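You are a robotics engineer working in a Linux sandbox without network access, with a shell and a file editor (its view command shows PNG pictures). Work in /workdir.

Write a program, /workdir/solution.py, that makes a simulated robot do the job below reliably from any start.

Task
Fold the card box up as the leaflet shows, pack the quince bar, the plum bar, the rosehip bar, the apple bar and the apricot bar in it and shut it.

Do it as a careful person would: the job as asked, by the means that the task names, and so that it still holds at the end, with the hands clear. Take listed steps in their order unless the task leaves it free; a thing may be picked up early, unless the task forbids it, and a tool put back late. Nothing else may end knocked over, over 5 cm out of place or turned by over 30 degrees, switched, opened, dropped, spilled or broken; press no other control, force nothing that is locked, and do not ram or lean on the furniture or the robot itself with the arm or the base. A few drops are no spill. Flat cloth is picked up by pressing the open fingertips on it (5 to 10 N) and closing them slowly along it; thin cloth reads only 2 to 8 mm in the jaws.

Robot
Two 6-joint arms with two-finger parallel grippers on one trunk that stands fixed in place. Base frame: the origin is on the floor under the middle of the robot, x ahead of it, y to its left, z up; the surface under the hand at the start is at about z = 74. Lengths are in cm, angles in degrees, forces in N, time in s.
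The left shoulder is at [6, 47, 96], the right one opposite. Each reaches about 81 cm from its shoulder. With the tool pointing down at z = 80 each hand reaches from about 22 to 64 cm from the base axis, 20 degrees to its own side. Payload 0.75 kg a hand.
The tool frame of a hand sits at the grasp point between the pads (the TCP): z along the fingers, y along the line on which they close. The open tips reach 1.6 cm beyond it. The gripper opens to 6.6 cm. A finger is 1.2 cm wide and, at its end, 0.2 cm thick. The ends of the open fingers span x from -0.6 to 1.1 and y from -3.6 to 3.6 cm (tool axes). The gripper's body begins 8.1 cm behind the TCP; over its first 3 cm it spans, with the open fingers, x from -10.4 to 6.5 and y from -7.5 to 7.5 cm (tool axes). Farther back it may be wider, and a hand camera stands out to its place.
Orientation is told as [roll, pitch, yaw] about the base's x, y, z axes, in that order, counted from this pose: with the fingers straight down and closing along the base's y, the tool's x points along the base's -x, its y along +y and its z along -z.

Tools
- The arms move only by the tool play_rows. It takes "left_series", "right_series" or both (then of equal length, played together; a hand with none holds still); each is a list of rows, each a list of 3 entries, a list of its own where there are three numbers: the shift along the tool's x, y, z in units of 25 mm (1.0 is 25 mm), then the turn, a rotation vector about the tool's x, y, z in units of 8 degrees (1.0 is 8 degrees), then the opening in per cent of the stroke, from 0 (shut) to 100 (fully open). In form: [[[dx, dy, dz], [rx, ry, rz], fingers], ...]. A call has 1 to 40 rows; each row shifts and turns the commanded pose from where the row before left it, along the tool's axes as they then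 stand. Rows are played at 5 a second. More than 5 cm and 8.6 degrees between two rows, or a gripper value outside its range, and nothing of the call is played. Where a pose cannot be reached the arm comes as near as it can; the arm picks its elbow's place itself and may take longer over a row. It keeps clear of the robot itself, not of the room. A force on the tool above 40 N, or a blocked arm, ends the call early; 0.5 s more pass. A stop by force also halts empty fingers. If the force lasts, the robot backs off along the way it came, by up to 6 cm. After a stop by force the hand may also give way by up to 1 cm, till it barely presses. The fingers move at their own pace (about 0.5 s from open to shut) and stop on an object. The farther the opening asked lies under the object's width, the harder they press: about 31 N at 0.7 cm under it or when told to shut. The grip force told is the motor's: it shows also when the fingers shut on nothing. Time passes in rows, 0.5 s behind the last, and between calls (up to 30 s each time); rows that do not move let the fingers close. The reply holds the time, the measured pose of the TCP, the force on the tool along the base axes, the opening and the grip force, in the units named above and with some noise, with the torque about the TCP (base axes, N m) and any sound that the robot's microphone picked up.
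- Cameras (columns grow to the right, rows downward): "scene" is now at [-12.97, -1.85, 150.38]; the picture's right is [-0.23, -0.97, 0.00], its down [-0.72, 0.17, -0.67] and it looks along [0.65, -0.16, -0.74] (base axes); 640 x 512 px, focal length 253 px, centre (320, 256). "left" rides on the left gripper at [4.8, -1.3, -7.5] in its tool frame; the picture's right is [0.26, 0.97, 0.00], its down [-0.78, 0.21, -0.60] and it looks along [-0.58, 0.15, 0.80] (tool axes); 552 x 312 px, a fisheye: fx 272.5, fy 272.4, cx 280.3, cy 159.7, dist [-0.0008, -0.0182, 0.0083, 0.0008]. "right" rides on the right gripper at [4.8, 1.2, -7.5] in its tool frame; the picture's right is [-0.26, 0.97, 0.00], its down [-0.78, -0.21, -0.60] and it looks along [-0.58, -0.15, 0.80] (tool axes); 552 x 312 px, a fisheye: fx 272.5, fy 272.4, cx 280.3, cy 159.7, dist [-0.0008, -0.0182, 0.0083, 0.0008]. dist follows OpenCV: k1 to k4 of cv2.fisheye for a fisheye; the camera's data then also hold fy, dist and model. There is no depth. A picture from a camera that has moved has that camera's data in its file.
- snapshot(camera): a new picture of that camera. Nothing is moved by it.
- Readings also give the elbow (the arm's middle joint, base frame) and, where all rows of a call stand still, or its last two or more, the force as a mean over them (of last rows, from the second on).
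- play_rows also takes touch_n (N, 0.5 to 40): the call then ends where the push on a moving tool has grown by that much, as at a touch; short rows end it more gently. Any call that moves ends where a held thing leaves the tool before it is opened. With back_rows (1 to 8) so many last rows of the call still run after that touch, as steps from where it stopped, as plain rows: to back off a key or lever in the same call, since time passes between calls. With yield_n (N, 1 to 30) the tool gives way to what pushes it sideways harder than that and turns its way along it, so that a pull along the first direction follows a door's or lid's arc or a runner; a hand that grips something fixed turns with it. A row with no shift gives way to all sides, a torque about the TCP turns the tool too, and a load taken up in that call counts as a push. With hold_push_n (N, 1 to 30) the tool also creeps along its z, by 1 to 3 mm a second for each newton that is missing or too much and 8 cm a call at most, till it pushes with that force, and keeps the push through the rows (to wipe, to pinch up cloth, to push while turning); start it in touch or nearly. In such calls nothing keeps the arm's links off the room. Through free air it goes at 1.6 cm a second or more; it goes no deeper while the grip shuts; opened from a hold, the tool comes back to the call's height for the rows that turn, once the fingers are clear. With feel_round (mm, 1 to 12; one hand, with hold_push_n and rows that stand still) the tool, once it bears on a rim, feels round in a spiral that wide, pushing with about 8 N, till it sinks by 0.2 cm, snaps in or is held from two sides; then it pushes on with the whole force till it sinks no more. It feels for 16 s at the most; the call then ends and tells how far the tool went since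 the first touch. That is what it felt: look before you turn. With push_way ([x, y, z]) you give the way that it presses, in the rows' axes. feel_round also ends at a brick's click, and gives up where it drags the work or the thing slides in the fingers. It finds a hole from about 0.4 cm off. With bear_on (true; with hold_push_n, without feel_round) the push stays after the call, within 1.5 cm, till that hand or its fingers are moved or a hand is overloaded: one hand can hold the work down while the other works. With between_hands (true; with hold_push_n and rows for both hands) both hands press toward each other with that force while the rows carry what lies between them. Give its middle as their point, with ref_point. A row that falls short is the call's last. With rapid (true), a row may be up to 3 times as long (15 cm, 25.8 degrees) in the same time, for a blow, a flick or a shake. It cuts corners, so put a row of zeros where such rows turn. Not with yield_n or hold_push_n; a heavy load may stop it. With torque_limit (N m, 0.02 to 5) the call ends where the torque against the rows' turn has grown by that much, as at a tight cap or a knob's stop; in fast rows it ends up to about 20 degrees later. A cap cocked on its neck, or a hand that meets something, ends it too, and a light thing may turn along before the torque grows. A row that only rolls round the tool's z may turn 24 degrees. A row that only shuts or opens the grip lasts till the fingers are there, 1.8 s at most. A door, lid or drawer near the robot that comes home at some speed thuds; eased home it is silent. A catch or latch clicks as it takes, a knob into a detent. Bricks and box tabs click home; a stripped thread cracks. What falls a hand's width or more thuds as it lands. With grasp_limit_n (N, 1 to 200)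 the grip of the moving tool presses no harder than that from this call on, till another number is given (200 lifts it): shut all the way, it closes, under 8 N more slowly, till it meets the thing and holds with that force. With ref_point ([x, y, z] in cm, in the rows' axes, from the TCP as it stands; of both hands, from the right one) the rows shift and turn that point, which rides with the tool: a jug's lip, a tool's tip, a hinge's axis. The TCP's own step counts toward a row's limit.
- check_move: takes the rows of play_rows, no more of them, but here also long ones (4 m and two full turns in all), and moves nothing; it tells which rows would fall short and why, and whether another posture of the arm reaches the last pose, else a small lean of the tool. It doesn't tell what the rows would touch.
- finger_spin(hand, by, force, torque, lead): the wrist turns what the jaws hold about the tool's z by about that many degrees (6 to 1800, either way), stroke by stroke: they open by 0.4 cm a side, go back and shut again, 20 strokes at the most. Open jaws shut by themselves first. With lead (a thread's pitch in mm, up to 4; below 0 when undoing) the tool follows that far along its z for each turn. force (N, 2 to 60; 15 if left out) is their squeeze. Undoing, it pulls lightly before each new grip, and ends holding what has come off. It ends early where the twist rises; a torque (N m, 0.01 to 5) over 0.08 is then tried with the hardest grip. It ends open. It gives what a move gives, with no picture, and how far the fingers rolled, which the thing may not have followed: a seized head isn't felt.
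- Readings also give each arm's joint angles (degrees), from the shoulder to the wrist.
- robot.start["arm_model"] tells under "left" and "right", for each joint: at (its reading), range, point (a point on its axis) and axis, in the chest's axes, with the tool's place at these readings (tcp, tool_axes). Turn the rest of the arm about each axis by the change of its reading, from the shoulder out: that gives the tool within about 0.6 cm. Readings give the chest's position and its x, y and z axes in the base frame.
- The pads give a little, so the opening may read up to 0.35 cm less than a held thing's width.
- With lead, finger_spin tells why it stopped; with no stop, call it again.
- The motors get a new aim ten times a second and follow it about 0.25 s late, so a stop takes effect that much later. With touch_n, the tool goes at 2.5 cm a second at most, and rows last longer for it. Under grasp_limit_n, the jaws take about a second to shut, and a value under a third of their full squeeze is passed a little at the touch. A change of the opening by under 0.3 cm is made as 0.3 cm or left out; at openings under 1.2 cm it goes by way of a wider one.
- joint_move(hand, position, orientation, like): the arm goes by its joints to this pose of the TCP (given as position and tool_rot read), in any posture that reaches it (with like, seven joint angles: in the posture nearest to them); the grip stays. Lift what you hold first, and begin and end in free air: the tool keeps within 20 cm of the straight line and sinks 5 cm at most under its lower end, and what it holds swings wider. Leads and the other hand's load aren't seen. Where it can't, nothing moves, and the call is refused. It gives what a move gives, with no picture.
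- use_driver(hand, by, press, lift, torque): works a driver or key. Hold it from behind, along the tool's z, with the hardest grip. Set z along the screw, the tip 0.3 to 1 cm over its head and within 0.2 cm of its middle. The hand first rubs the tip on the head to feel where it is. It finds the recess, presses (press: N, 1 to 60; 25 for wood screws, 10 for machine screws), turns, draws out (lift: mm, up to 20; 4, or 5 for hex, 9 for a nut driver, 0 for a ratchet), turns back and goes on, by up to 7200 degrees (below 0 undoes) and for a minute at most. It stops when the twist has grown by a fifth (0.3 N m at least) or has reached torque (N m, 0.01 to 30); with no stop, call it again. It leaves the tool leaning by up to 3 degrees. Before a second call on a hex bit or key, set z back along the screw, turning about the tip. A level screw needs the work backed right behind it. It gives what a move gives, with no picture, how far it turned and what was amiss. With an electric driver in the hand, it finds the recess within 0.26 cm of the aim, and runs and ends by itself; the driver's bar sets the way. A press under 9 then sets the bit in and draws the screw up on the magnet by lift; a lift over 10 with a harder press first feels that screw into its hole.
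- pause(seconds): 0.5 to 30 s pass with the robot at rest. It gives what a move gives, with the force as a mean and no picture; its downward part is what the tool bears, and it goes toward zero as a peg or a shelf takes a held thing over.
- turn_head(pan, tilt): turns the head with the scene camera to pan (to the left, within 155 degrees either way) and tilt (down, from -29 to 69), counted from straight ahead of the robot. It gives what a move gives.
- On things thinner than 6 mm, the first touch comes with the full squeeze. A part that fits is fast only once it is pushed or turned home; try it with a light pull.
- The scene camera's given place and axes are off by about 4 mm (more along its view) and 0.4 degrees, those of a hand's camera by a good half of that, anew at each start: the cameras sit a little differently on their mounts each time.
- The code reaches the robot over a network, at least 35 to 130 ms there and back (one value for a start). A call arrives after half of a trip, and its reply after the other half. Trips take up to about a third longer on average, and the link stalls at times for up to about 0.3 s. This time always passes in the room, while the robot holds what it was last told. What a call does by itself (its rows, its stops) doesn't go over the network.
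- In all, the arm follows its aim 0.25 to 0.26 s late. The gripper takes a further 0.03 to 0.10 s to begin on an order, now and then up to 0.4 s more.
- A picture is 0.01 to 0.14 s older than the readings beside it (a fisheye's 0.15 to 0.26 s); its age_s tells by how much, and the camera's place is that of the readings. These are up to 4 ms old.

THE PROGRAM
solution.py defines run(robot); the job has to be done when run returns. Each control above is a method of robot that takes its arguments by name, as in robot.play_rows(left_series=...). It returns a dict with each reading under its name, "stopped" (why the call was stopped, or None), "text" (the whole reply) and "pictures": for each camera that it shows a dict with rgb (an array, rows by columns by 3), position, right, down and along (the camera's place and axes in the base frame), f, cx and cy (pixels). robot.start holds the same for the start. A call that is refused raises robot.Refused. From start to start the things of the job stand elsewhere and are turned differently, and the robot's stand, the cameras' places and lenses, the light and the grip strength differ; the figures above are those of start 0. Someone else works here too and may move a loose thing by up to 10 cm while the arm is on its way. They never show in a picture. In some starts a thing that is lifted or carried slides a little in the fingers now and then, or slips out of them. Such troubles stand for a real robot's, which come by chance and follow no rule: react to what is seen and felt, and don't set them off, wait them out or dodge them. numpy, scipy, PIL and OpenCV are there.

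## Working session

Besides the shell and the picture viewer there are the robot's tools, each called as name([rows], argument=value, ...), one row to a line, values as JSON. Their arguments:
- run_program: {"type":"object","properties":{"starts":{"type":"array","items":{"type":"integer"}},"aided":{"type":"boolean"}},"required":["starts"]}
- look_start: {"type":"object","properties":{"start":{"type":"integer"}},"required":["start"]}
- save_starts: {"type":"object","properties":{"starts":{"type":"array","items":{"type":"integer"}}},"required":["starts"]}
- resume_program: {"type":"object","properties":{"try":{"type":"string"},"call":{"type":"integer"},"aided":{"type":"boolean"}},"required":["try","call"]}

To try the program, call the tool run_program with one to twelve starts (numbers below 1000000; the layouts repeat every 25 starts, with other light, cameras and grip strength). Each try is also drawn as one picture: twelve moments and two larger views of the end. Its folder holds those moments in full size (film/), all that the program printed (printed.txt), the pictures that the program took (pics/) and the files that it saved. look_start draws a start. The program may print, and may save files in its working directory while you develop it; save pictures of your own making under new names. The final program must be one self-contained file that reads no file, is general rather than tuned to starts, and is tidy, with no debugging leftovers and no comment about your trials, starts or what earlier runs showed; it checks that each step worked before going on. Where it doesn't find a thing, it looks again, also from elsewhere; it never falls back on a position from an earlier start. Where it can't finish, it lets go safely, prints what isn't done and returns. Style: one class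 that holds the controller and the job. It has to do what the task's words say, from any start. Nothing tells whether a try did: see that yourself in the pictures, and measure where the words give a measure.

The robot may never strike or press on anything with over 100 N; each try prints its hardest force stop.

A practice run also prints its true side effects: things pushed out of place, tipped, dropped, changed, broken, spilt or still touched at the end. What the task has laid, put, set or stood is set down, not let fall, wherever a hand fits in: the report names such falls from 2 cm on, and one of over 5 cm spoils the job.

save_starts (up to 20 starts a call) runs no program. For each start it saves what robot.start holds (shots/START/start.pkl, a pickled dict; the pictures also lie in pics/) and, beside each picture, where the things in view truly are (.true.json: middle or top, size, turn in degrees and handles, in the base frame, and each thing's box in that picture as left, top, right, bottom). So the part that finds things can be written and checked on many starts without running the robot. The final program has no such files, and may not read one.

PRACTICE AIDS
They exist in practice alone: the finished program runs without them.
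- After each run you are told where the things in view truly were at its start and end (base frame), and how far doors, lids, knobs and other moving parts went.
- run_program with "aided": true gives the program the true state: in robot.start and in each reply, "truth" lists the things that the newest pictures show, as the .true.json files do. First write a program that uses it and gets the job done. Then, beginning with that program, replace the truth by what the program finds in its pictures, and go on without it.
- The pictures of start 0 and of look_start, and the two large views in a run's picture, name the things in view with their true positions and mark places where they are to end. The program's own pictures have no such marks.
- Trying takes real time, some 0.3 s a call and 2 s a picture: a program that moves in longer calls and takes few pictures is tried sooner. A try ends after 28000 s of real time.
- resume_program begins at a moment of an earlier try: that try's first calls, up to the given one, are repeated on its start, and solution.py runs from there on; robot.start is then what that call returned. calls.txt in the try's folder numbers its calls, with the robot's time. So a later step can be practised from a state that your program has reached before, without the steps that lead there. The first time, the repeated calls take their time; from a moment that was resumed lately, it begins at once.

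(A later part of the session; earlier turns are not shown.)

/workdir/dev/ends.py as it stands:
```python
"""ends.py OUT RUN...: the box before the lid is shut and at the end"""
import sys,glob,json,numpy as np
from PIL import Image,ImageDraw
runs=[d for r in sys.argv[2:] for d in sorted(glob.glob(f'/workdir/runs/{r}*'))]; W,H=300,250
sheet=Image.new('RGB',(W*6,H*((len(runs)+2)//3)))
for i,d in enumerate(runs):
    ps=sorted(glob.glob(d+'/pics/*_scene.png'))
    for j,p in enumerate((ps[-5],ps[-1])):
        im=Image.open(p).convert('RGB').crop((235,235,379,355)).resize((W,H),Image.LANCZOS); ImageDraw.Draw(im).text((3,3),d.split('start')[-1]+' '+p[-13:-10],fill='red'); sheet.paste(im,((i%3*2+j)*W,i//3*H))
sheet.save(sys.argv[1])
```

View /tmp/ends.png

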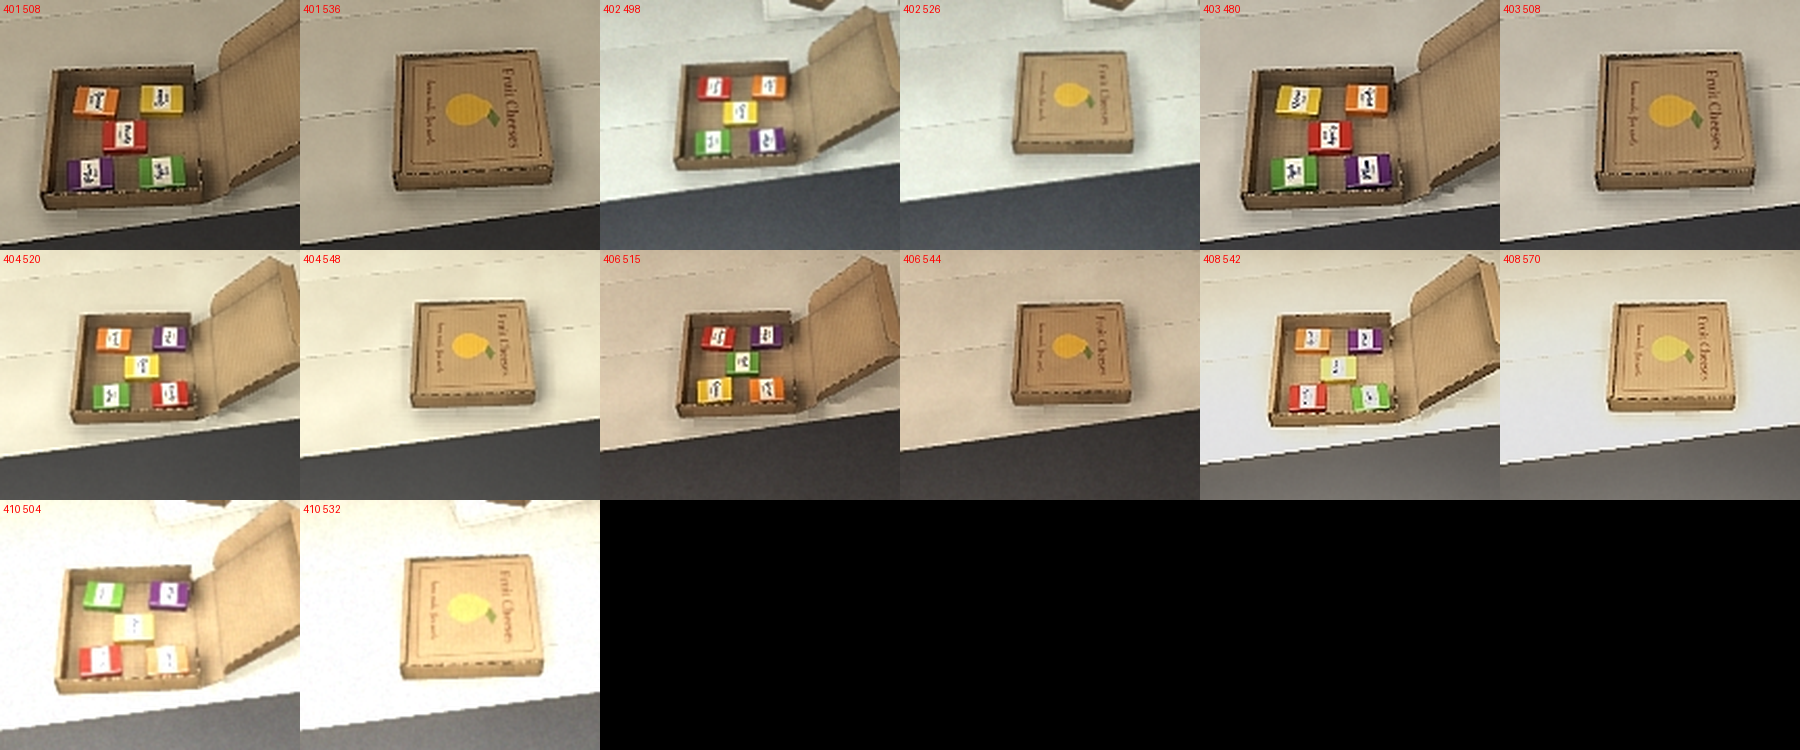

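run_program(starts=[434,438,411,415,416,419])

```text
start 434: the program ran to its end; ended at 1050 s after 531 calls; force stops 0; side effects: none; picture: runs/089_start434/film.png
truly, at the start (base frame, cm): card box middle [46.3, -28.9, 74.1], turned 152.0 degrees; quince bar middle [47.1, -3.1, 74.9], turned -102.0 degrees; card box inside top [46.2, -29.1, 74.3], turned 152.0 degrees; plum bar middle [38.8, -6.6, 74.9], turned -37.0 degrees; rosehip bar middle [64.0, -7.9, 74.9], turned 79.0 degrees; apple bar middle [32.6, 15.4, 74.9], turned 150.0 degrees; apricot bar middle [62.0, 9.0, 74.9], turned 106.0 degrees; card box right side middle [36.5, -23.6, 74.1], turned to 0.0 degrees (shut 90.0, open 0.0); card box right back ear middle [30.9, -33.9, 74.1], turned to 0.0 degrees (shut 90.0, open 0.0); card box right front ear middle [42.2, -13.2, 74.1], turned to 0.0 degrees (shut 90.0, open 0.0); card box back wall middle [40.7, -39.3, 74.1], turned to -0.0 degrees (shut 90.0, open 0.0); card box front wall middle [51.9, -18.6, 74.1], turned to -0.0 degrees (shut 90.0, open 0.0); card box wall top middle [53.1, -16.5, 74.1], turned to 0.0 degrees (shut 90.0, open 0.0); card box inner wall middle [54.2, -14.5, 74.1], turned to 0.0 degrees (shut 90.0, open 0.0); card box left side middle [56.2, -34.3, 74.1], turned to 0.0 degrees (shut 90.0, open 0.0); card box right lid wing middle [26.2, -44.5, 74.1], turned to 0.0 degrees (shut 90.0, open 0.0)
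truly, at the end (base frame, cm): card box middle [36.5, -7.4, 74.1], turned 173.0 degrees; quince bar middle [31.9, -2.5, 75.2], turned 173.0 degrees; card box inside top [36.5, -7.6, 74.3], turned 173.0 degrees; plum bar middle [36.3, -7.7, 75.2], turned -7.0 degrees; rosehip bar middle [42.5, -4.1, 75.2], turned 172.0 degrees; apple bar middle [30.8, -11.5, 75.2], turned 171.0 degrees; apricot bar middle [41.1, -13.0, 75.2], turned -7.0 degrees; card box back wall middle [35.3, -17.0, 76.2], turned to 90.2 degrees (shut 90.0, open 0.0); card box left back ear middle [42.1, -17.5, 76.2], turned to 89.6 degrees (shut 90.0, open 0.0); iron ring weight middle [37.0, 68.2, 75.3], turned -90.0 degrees; card box lid middle [36.4, -7.9, 77.9], turned to 92.0 degrees (shut 90.0, open 0.0); card box wall top middle [37.7, 1.9, 78.3], turned to 79.4 degrees (shut 90.0, open 0.0); card box right lid wing middle [27.8, -6.6, 76.3], turned to 87.3 degrees (shut 90.0, open 0.0); card box left side middle [45.6, -8.6, 76.2], turned to 89.2 degrees (shut 90.0, open 0.0); card box right side middle [27.4, -6.3, 76.2], turned to 89.2 degrees (shut 90.0, open 0.0); card box front wall middle [37.7, 2.2, 76.2], turned to 89.4 degrees (shut 90.0, open 0.0)
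truly, parts that move: card box right side turns from 90 (shut) to 0 (open) degrees: 0 at the start, 0 to 146.4 on the way, 89.2 at the end; card box right back ear turns from 90 (shut) to 0 (open) degrees: 0 at the start, -24.7 to 152 on the way, 89.6 at the end; card box right front ear turns from 90 (shut) to 0 (open) degrees: 0 at the start, -24.3 to 151.2 on the way, 89.5 at the end; card box back wall turns from 90 (shut) to 0 (open) degrees: -0 at the start, -2.7 to 90.6 on the way, 90.2 at the end; card box front wall turns from 90 (shut) to 0 (open) degrees: -0 at the start, -15.8 to 90.8 on the way, 89.4 at the end; card box wall top turns from 90 (shut) to 0 (open) degrees: 0 at the start, 0 to 98.1 on the way, 79.4 at the end; card box inner wall turns from 90 (shut) to 0 (open) degrees: 0 at the start, 0 to 111.4 on the way, 99.4 at the end; card box left side turns from 90 (shut) to 0 (open) degrees: 0 at the start, 0 to 144.5 on the way, 89.2 at the end
The box is folded, packed and shut.

start 438: the program ran to its end; ended at 959 s after 484 calls; force stops 0; side effects: none; picture: runs/089_start438/film.png
truly, at the start (base frame, cm): card box middle [39.9, -11.9, 74.1], turned -167.0 degrees; quince bar middle [30.2, 12.1, 74.9], turned -94.0 degrees; card box inside top [40.0, -12.1, 74.3], turned -167.0 degrees; plum bar middle [52.4, 24.4, 74.9], turned -158.0 degrees; rosehip bar middle [45.9, 14.6, 74.9], turned -54.0 degrees; apple bar middle [32.7, 23.2, 74.9], turned -172.0 degrees; apricot bar middle [59.1, -1.7, 74.9], turned -130.0 degrees; card box right side middle [29.0, -14.5, 74.1], turned to 0.0 degrees (shut 90.0, open 0.0); card box back wall middle [42.6, -23.3, 74.1], turned to -0.0 degrees (shut 90.0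, open 0.0); card box left side middle [50.8, -9.3, 74.1], turned to 0.0 degrees (shut 90.0, open 0.0); card box front wall middle [37.2, -0.5, 74.1], turned to -0.0 degrees (shut 90.0, open 0.0); card box right back ear middle [31.7, -25.8, 74.1], turned to 0.0 degrees (shut 90.0, open 0.0); card box wall top middle [36.7, 1.8, 74.1], turned to 0.0 degrees (shut 90.0, open 0.0); card box left back ear middle [53.5, -20.7, 74.1], turned to 0.0 degrees (shut 90.0, open 0.0); card box right front ear middle [26.3, -2.9, 74.1], turned to 0.0 degrees (shut 90.0, open 0.0); card box inner wall middle [36.1, 4.1, 74.1], turned to 0.0 degrees (shut 90.0, open 0.0)
truly, at the end (base frame, cm): quince bar middle [36.5, -8.5, 75.2], turned 174.0 degrees; card box inside top [36.1, -7.7, 74.3], turned 173.0 degrees; card box back wall middle [35.0, -17.1, 76.2], turned to 90.4 degrees (shut 90.0, open 0.0); card box lid middle [36.0, -8.0, 77.9], turned to 91.8 degrees (shut 90.0, open 0.0); card box right lid wing middle [27.3, -6.7, 76.3], turned to 87.3 degrees (shut 90.0, open 0.0); card box left side middle [45.2, -8.5, 76.2], turned to 89.2 degrees (shut 90.0, open 0.0); card box wall top middle [37.2, 1.8, 78.3], turned to 80.1 degrees (shut 90.0, open 0.0); card box right side middle [27.0, -6.4, 76.2], turned to 89.2 degrees (shut 90.0, open 0.0); card box inner wall middle [37.1, 1.4, 76.4], turned to 98.7 degrees (shut 90.0, open 0.0)
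truly, parts that move: card box right side turns from 90 (shut) to 0 (open) degrees: 0 at the start, 0 to 146.5 on the way, 89.2 at the end; card box back wall turns from 90 (shut) to 0 (open) degrees: -0 at the start, -1.9 to 90.6 on the way, 90.4 at the end; card box left side turns from 90 (shut) to 0 (open) degrees: 0 at the start, 0 to 145.9 on the way, 89.2 at the end; card box front wall turns from 90 (shut) to 0 (open) degrees: -0 at the start, -14.3 to 90.9 on the way, 89.4 at the end; card box right back ear turns from 90 (shut) to 0 (open) degrees: 0 at the start, -25.4 to 152.1 on the way, 89.8 at the end; card box wall top turns from 90 (shut) to 0 (open) degrees: 0 at the start, 0 to 97.8 on the way, 80.1 at the end; card box left back ear turns from 90 (shut) to 0 (open) degrees: 0 at the start, -23.3 to 151.9 on the way, 89.8 at the end; card box right front ear turns from 90 (shut) to 0 (open) degrees: 0 at the start, -25.1 to 152.1 on the way, 89.5 at the end
The box is folded, packed and shut.

start 411: the program ran to its end; ended at 946 s after 473 calls; force stops 0; side effects: none; picture: runs/089_start411/film.png
truly, at the start (base frame, cm): card box middle [34.2, -18.6, 74.1], turned 173.0 degrees; quince bar middle [30.4, 14.6, 74.9], turned 98.0 degrees; card box inside top [34.2, -18.7, 74.3], turned 173.0 degrees; plum bar middle [35.5, 22.4, 74.9], turned 141.0 degrees; rosehip bar middle [55.1, 26.9, 74.9], turned -106.0 degrees; apple bar middle [41.6, 12.1, 74.9], turned 165.0 degrees; apricot bar middle [56.0, 16.6, 74.9], turned -79.0 degrees; card box right front ear middle [24.5, -5.4, 74.1], turned to 0.0 degrees (shut 90.0, open 0.0); card box wall top middle [35.9, -4.6, 74.1], turned to 0.0 degrees (shut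 90.0, open 0.0); card box front wall middle [35.6, -6.9, 74.1], turned to -0.0 degrees (shut 90.0, open 0.0); card box inner wall middle [36.2, -2.2, 74.1], turned to 0.0 degrees (shut 90.0, open 0.0); card box right side middle [23.1, -17.2, 74.1], turned to 0.0 degrees (shut 90.0, open 0.0); card box left front ear middle [46.7, -8.1, 74.1], turned to 0.0 degrees (shut 90.0, open 0.0); card box left side middle [45.3, -19.9, 74.1], turned to 0.0 degrees (shut 90.0, open 0.0); card box right back ear middle [21.7, -28.8, 74.1], turned to 0.0 degrees (shut 90.0, open 0.0); card box back wall middle [32.8, -30.2, 74.1], turned to -0.0 degrees (shut 90.0, open 0.0)
truly, at the end (base frame, cm): card box middle [35.4, -7.8, 74.1], turned 174.0 degrees; quince bar middle [35.4, -8.4, 75.2], turned 174.0 degrees; card box inside top [35.4, -8.0, 74.3], turned 174.0 degrees; apple bar middle [29.5, -12.4, 75.2], turned -3.0 degrees; apricot bar middle [40.3, -13.9, 75.2], turned 170.0 degrees; card box back wall middle [34.4, -17.4, 76.2], turned to 90.5 degrees (shut 90.0, open 0.0); card box right back ear middle [27.6, -16.4, 76.2], turned to 89.9 degrees (shut 90.0, open 0.0); card box left back ear middle [41.2, -17.8, 76.2], turned to 89.9 degrees (shut 90.0, open 0.0); card box lid middle [35.4, -8.3, 77.9], turned to 91.8 degrees (shut 90.0, open 0.0); card box right lid wing middle [26.7, -7.1, 76.3], turned to 87.3 degrees (shut 90.0, open 0.0); card box left lid wing middle [44.1, -9.0, 76.3], turned to 87.3 degrees (shut 90.0, open 0.0); card box right side middle [26.3, -6.8, 76.2], turned to 89.2 degrees (shut 90.0, open 0.0); card box wall top middle [36.4, 1.5, 78.3], turned to 81.2 degrees (shut 90.0, open 0.0); card box left side middle [44.5, -8.8, 76.2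], turned to 89.2 degrees (shut 90.0, open 0.0); card box front wall middle [36.4, 1.8, 76.2], turned to 89.3 degrees (shut 90.0, open 0.0); card box inner wall middle [36.4, 1.1, 76.3], turned to 97.7 degrees (shut 90.0, open 0.0)
truly, parts that move: card box right front ear turns from 90 (shut) to 0 (open) degrees: 0 at the start, -25 to 151.1 on the way, 89.5 at the end; card box wall top turns from 90 (shut) to 0 (open) degrees: 0 at the start, 0 to 97.8 on the way, 81.2 at the end; card box front wall turns from 90 (shut) to 0 (open) degrees: -0 at the start, -16.7 to 90.8 on the way, 89.3 at the end; card box inner wall turns from 90 (shut) to 0 (open) degrees: 0 at the start, 0 to 109.7 on the way, 97.7 at the end; card box right side turns from 90 (shut) to 0 (open) degrees: 0 at the start, 0 to 146.6 on the way, 89.2 at the end; card box left front ear turns from 90 (shut) to 0 (open) degrees: 0 at the start, -19.2 to 151.6 on the way, 89.5 at the end; card box left side turns from 90 (shut) to 0 (open) degrees: 0 at the start, 0 to 144.5 on the way, 89.2 at the end; card box right back ear turns from 90 (shut) to 0 (open) degrees: 0 at the start, -25.3 to 152.2 on the way, 89.9 at the end
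The box is folded, packed and shut.

start 415: the program ran to its end; ended at 1003 s after 508 calls; force stops 0; side effects: none; picture: runs/089_start415/film.png
truly, at the start (base frame, cm): card box middle [40.7, -23.7, 74.1], turned -173.0 degrees; quince bar middle [28.3, 7.6, 74.9], turned -56.0 degrees; card box inside top [40.7, -23.8, 74.3], turned -173.0 degrees; plum bar middle [37.0, 8.1, 74.9], turned -3.0 degrees; rosehip bar middle [58.7, -7.9, 74.9], turned 152.0 degrees; apple bar middle [44.4, 24.5, 74.9], turned -28.0 degrees; apricot bar middle [50.8, 6.2, 74.9], turned 85.0 degrees; card box right front ear middle [28.1, -13.3, 74.1], turned to 0.0 degrees (shut 90.0, open 0.0); card box front wall middle [39.2, -12.0, 74.1], turned to -0.0 degrees (shut 90.0, open 0.0); card box wall top middle [38.9, -9.7, 74.1], turned to 0.0 degrees (shut 90.0, open 0.0); card box inner wall middle [38.6, -7.3, 74.1], turned to 0.0 degrees (shut 90.0, open 0.0); card box right side middle [29.6, -25.1, 74.1], turned to 0.0 degrees (shut 90.0, open 0.0); card box left front ear middle [50.3, -10.4, 74.1], turned to 0.0 degrees (shut 90.0, open 0.0); card box left side middle [51.8, -22.2, 74.1], turned to 0.0 degrees (shut 90.0, open 0.0); card box right back ear middle [31.1, -36.7, 74.1], turned to 0.0 degrees (shut 90.0, open 0.0); card box back wall middle [42.2, -35.3, 74.1], turned to -0.0 degrees (shut 90.0, open 0.0)
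truly, at the end (base frame, cm): card box inside top [35.6, -7.9, 74.3], turned 174.0 degrees; rosehip bar middle [35.4, -8.6, 75.2], turned -7.0 degrees; card box back wall middle [34.6, -17.4, 76.2], turned to 89.9 degrees (shut 90.0, open 0.0); card box lid middle [35.6, -8.3, 77.9], turned to 92.4 degrees (shut 90.0, open 0.0); card box left lid wing middle [44.4, -9.0, 76.3], turned to 87.3 degrees (shut 90.0, open 0.0); card box right lid wing middle [26.9, -7.1, 76.3], turned to 87.3 degrees (shut 90.0, open 0.0); card box wall top middle [36.7, 1.5, 78.3], turned to 80.9 degrees (shut 90.0, open 0.0); card box left side middle [44.8, -8.8, 76.2], turned to 89.2 degrees (shut 90.0, open 0.0); card box right side middle [26.5, -6.8, 76.2], turned to 89.2 degrees (shut 90.0, open 0.0); card box front wall middle [36.7, 1.9, 76.2], turned to 89.4 degrees (shut 90.0, open 0.0); card box inner wall middle [36.6, 1.1, 76.3], turned to 98.0 degrees (shut 90.0, open 0.0)
truly, parts that move: card box right front ear turns from 90 (shut) to 0 (open) degrees: 0 at the start, -25.8 to 152.2 on the way, 89.5 at the end; card box front wall turns from 90 (shut) to 0 (open) degrees: -0 at the start, -15.8 to 90.9 on the way, 89.4 at the end; card box wall top turns from 90 (shut) to 0 (open) degrees: 0 at the start, 0 to 97.9 on the way, 80.9 at the end; card box inner wall turns from 90 (shut) to 0 (open) degrees: 0 at the start, 0 to 109.8 on the way, 98 at the end; card box right side turns from 90 (shut) to 0 (open) degrees: 0 at the start, 0 to 146.9 on the way, 89.2 at the end; card box left front ear turns from 90 (shut) to 0 (open) degrees: 0 at the start, -18.5 to 152.1 on the way, 89.5 at the end; card box left side turns from 90 (shut) to 0 (open) degrees: 0 at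 the start, 0 to 143.8 on the way, 89.2 at the end; card box right back ear turns from 90 (shut) to 0 (open) degrees: 0 at the start, -26.2 to 152.4 on the way, 89.5 at the end
Trouble with the step 'clear the work area': a bar slipped from the fingers.
The box is folded, packed and shut.

start 416: the program ran to its end; ended at 1037 s after 504 calls; force stops 0; side effects: none; picture: runs/089_start416/film.png
truly, at the start (base frame, cm): card box middle [45.4, -26.1, 74.1], turned 178.0 degrees; quince bar middle [33.8, -1.1, 74.9], turned -170.0 degrees; card box inside top [45.4, -26.3, 74.3], turned 178.0 degrees; plum bar middle [31.1, 21.5, 74.9], turned 170.0 degrees; rosehip bar middle [46.3, -2.0, 74.9], turned -64.0 degrees; apple bar middle [57.0, 0.3, 74.9], turned 28.0 degrees; apricot bar middle [42.6, 19.3, 74.9], turned -117.0 degrees; card box right front ear middle [34.5, -13.9, 74.1], turned to 0.0 degrees (shut 90.0, open 0.0); card box right side middle [34.2, -25.8, 74.1], turned to 0.0 degrees (shut 90.0, open 0.0); card box front wall middle [45.7, -14.4, 74.1], turned to -0.0 degrees (shut 90.0, open 0.0); card box wall top middle [45.7, -12.0, 74.1], turned to 0.0 degrees (shut 90.0, open 0.0); card box inner wall middle [45.8, -9.7, 74.1], turned to 0.0 degrees (shut 90.0, open 0.0); card box right back ear middle [33.9, -37.5, 74.1], turned to 0.0 degrees (shut 90.0, open 0.0); card box back wall middle [45.1, -37.8, 74.1], turned to -0.0 degrees (shut 90.0, open 0.0); card box left front ear middle [56.9, -14.5, 74.1], turned to 0.0 degrees (shut 90.0, open 0.0); card box left side middle [56.6, -26.4, 74.1], turned to 0.0 degrees (shut 90.0, open 0.0)
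truly, at the end (base frame, cm): card box middle [36.2, -7.2, 74.1], turned 172.0 degrees; card box inside top [36.2, -7.4, 74.3], turned 172.0 degrees; rosehip bar middle [31.6, -2.2, 75.2], turned 175.0 degrees; apricot bar middle [36.1, -8.4, 75.2], turned -8.0 degrees; card box back wall middle [34.9, -16.8, 76.2], turned to 90.3 degrees (shut 90.0, open 0.0); card box lid middle [36.1, -7.7, 77.9], turned to 91.9 degrees (shut 90.0, open 0.0); card box left lid wing middle [44.8, -8.7, 76.3], turned to 87.3 degrees (shut 90.0, open 0.0); iron ring weight middle [32.0, 73.2, 75.3], turned -90.0 degrees; card box wall top middle [37.5, 2.0, 78.3], turned to 80.3 degrees (shut 90.0, open 0.0); card box left side middle [45.3, -8.5, 76.2], turned to 89.2 degrees (shut 90.0, open 0.0); card box right lid wing middle [27.5, -6.3, 76.3], turned to 87.3 degrees (shut 90.0, open 0.0); card box right side middle [27.1, -6.0, 76.2], turned to 89.2 degrees (shut 90.0, open 0.0); card box front wall middle [37.5, 2.4, 76.2], turned to 89.4 degrees (shut 90.0, open 0.0); card box inner wall middle [37.4, 1.7, 76.4], turned to 98.6 degrees (shut 90.0, open 0.0)
truly, parts that move: card box right front ear turns from 90 (shut) to 0 (open) degrees: 0 at the start, -27.3 to 149.9 on the way, 89.5 at the end; card box right side turns from 90 (shut) to 0 (open) degrees: 0 at the start, 0 to 147.3 on the way, 89.2 at the end; card box front wall turns from 90 (shut) to 0 (open) degrees: -0 at the start, -13.4 to 90.9 on the way, 89.4 at the end; card box wall top turns from 90 (shut) to 0 (open) degrees: 0 at the start, 0 to 98.1 on the way, 80.3 at the end; card box inner wall turns from 90 (shut) to 0 (open) degrees: 0 at the start, 0 to 110 on the way, 98.6 at the end; card box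 right back ear turns from 90 (shut) to 0 (open) degrees: 0 at the start, -27.6 to 152.5 on the way, 89.7 at the end; card box back wall turns from 90 (shut) to 0 (open) degrees: -0 at the start, -1.9 to 90.6 on the way, 90.3 at the end; card box left front ear turns from 90 (shut) to 0 (open) degrees: 0 at the start, -21.7 to 151.3 on the way, 89.5 at the end
The box is folded, packed and shut.

start 419: the program ran to its end; ended at 1001 s after 513 calls; force stops 0; side effects: none; picture: runs/089_start419/film.png
truly, at the start (base frame, cm): card box middle [33.5, -26.0, 74.1], turned -176.0 degrees; quince bar middle [49.8, -4.8, 74.9], turned 49.0 degrees; card box inside top [33.5, -26.1, 74.3], turned -176.0 degrees; plum bar middle [36.0, 5.4, 74.9], turned -70.0 degrees; rosehip bar middle [30.3, 18.6, 74.9], turned 21.0 degrees; apple bar middle [46.9, 11.2, 74.9], turned 21.0 degrees; apricot bar middle [58.1, 8.3, 74.9], turned -157.0 degrees; card box front wall middle [32.8, -14.3, 74.1], turned to -0.0 degrees (shut 90.0, open 0.0); card box wall top middle [32.6, -11.9, 74.1], turned to 0.0 degrees (shut 90.0, open 0.0); card box inner wall middle [32.5, -9.5, 74.1], turned to 0.0 degrees (shut 90.0, open 0.0); card box left front ear middle [43.9, -13.4, 74.1], turned to 0.0 degrees (shut 90.0, open 0.0); card box right front ear middle [21.6, -14.8, 74.1], turned to 0.0 degrees (shut 90.0, open 0.0); card box left side middle [44.7, -25.3, 74.1], turned to 0.0 degrees (shut 90.0, open 0.0); card box right side middle [22.3, -26.7, 74.1], turned to 0.0 degrees (shut 90.0, open 0.0); card box back wall middle [34.2, -37.7, 74.1], turned to -0.0 degrees (shut 90.0, open 0.0); card box left back ear middle [45.4, -36.9, 74.1],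 turned to 0.0 degrees (shut 90.0, open 0.0)
truly, at the end (base frame, cm): card box middle [36.6, -5.7, 74.1], turned 174.0 degrees; quince bar middle [42.8, -2.5, 75.2], turned -13.0 degrees; card box inside top [36.6, -5.8, 74.3], turned 174.0 degrees; plum bar middle [31.6, -1.1, 75.2], turned -2.0 degrees; rosehip bar middle [36.7, -6.7, 75.2], turned 174.0 degrees; apricot bar middle [41.8, -11.9, 75.2], turned 169.0 degrees; card box back wall middle [35.7, -15.3, 76.2], turned to 90.1 degrees (shut 90.0, open 0.0); card box left back ear middle [42.5, -15.6, 76.2], turned to 89.6 degrees (shut 90.0, open 0.0); leaflet middle [66.2, -41.3, 87.3], turned -94.0 degrees; card box wall top middle [37.5, 3.6, 78.3], turned to 81.2 degrees (shut 90.0, open 0.0); card box lid middle [36.6, -6.2, 77.9], turned to 92.1 degrees (shut 90.0, open 0.0); card box front wall middle [37.6, 4.0, 76.2], turned to 89.3 degrees (shut 90.0, open 0.0); card box inner wall middle [37.5, 3.3, 76.3], turned to 97.6 degrees (shut 90.0, open 0.0); iron ring weight middle [32.0, 73.2, 75.3], turned -90.0 degrees; card box lid flap middle [37.4, 2.6, 76.0], turned to 99.7 degrees (shut 90.0, open 0.0); card box right lid wing middle [27.9, -5.1, 76.3], turned to 87.3 degrees (shut 90.0, open 0.0)
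truly, parts that move: card box front wall turns from 90 (shut) to 0 (open) degrees: -0 at the start, -13.4 to 91.2 on the way, 89.3 at the end; card box wall top turns from 90 (shut) to 0 (open) degrees: 0 at the start, 0 to 97.7 on the way, 81.2 at the end; card box inner wall turns from 90 (shut) to 0 (open) degrees: 0 at the start, 0 to 109 on the way, 97.6 at the end; card box left front ear turns from 90 (shut) to 0 (open) degrees: 0 at the start, -16.8 to 151.6 on the way, 89.5 at the end; card box right front ear turns from 90 (shut) to 0 (open) degrees: 0 at the start, -30.8 to 149.9 on the way, 89.5 at the end; card box left side turns from 90 (shut) to 0 (open) degrees: 0 at the start, 0 to 143.3 on the way, 89.2 at the end; card box right side turns from 90 (shut) to 0 (open) degrees: 0 at the start, 0 to 148.8 on the way, 88.6 at the end; card box back wall turns from 90 (shut) to 0 (open) degrees: -0 at the start, -1 to 90.6 on the way, 90.1 at the end
The box is folded, packed and shut.
```

```bash
cd /workdir; cmp solution.py /tmp/solution_087.py && echo same; python3 dev/ends.py /tmp/ends.png 089
```

```text
same
```

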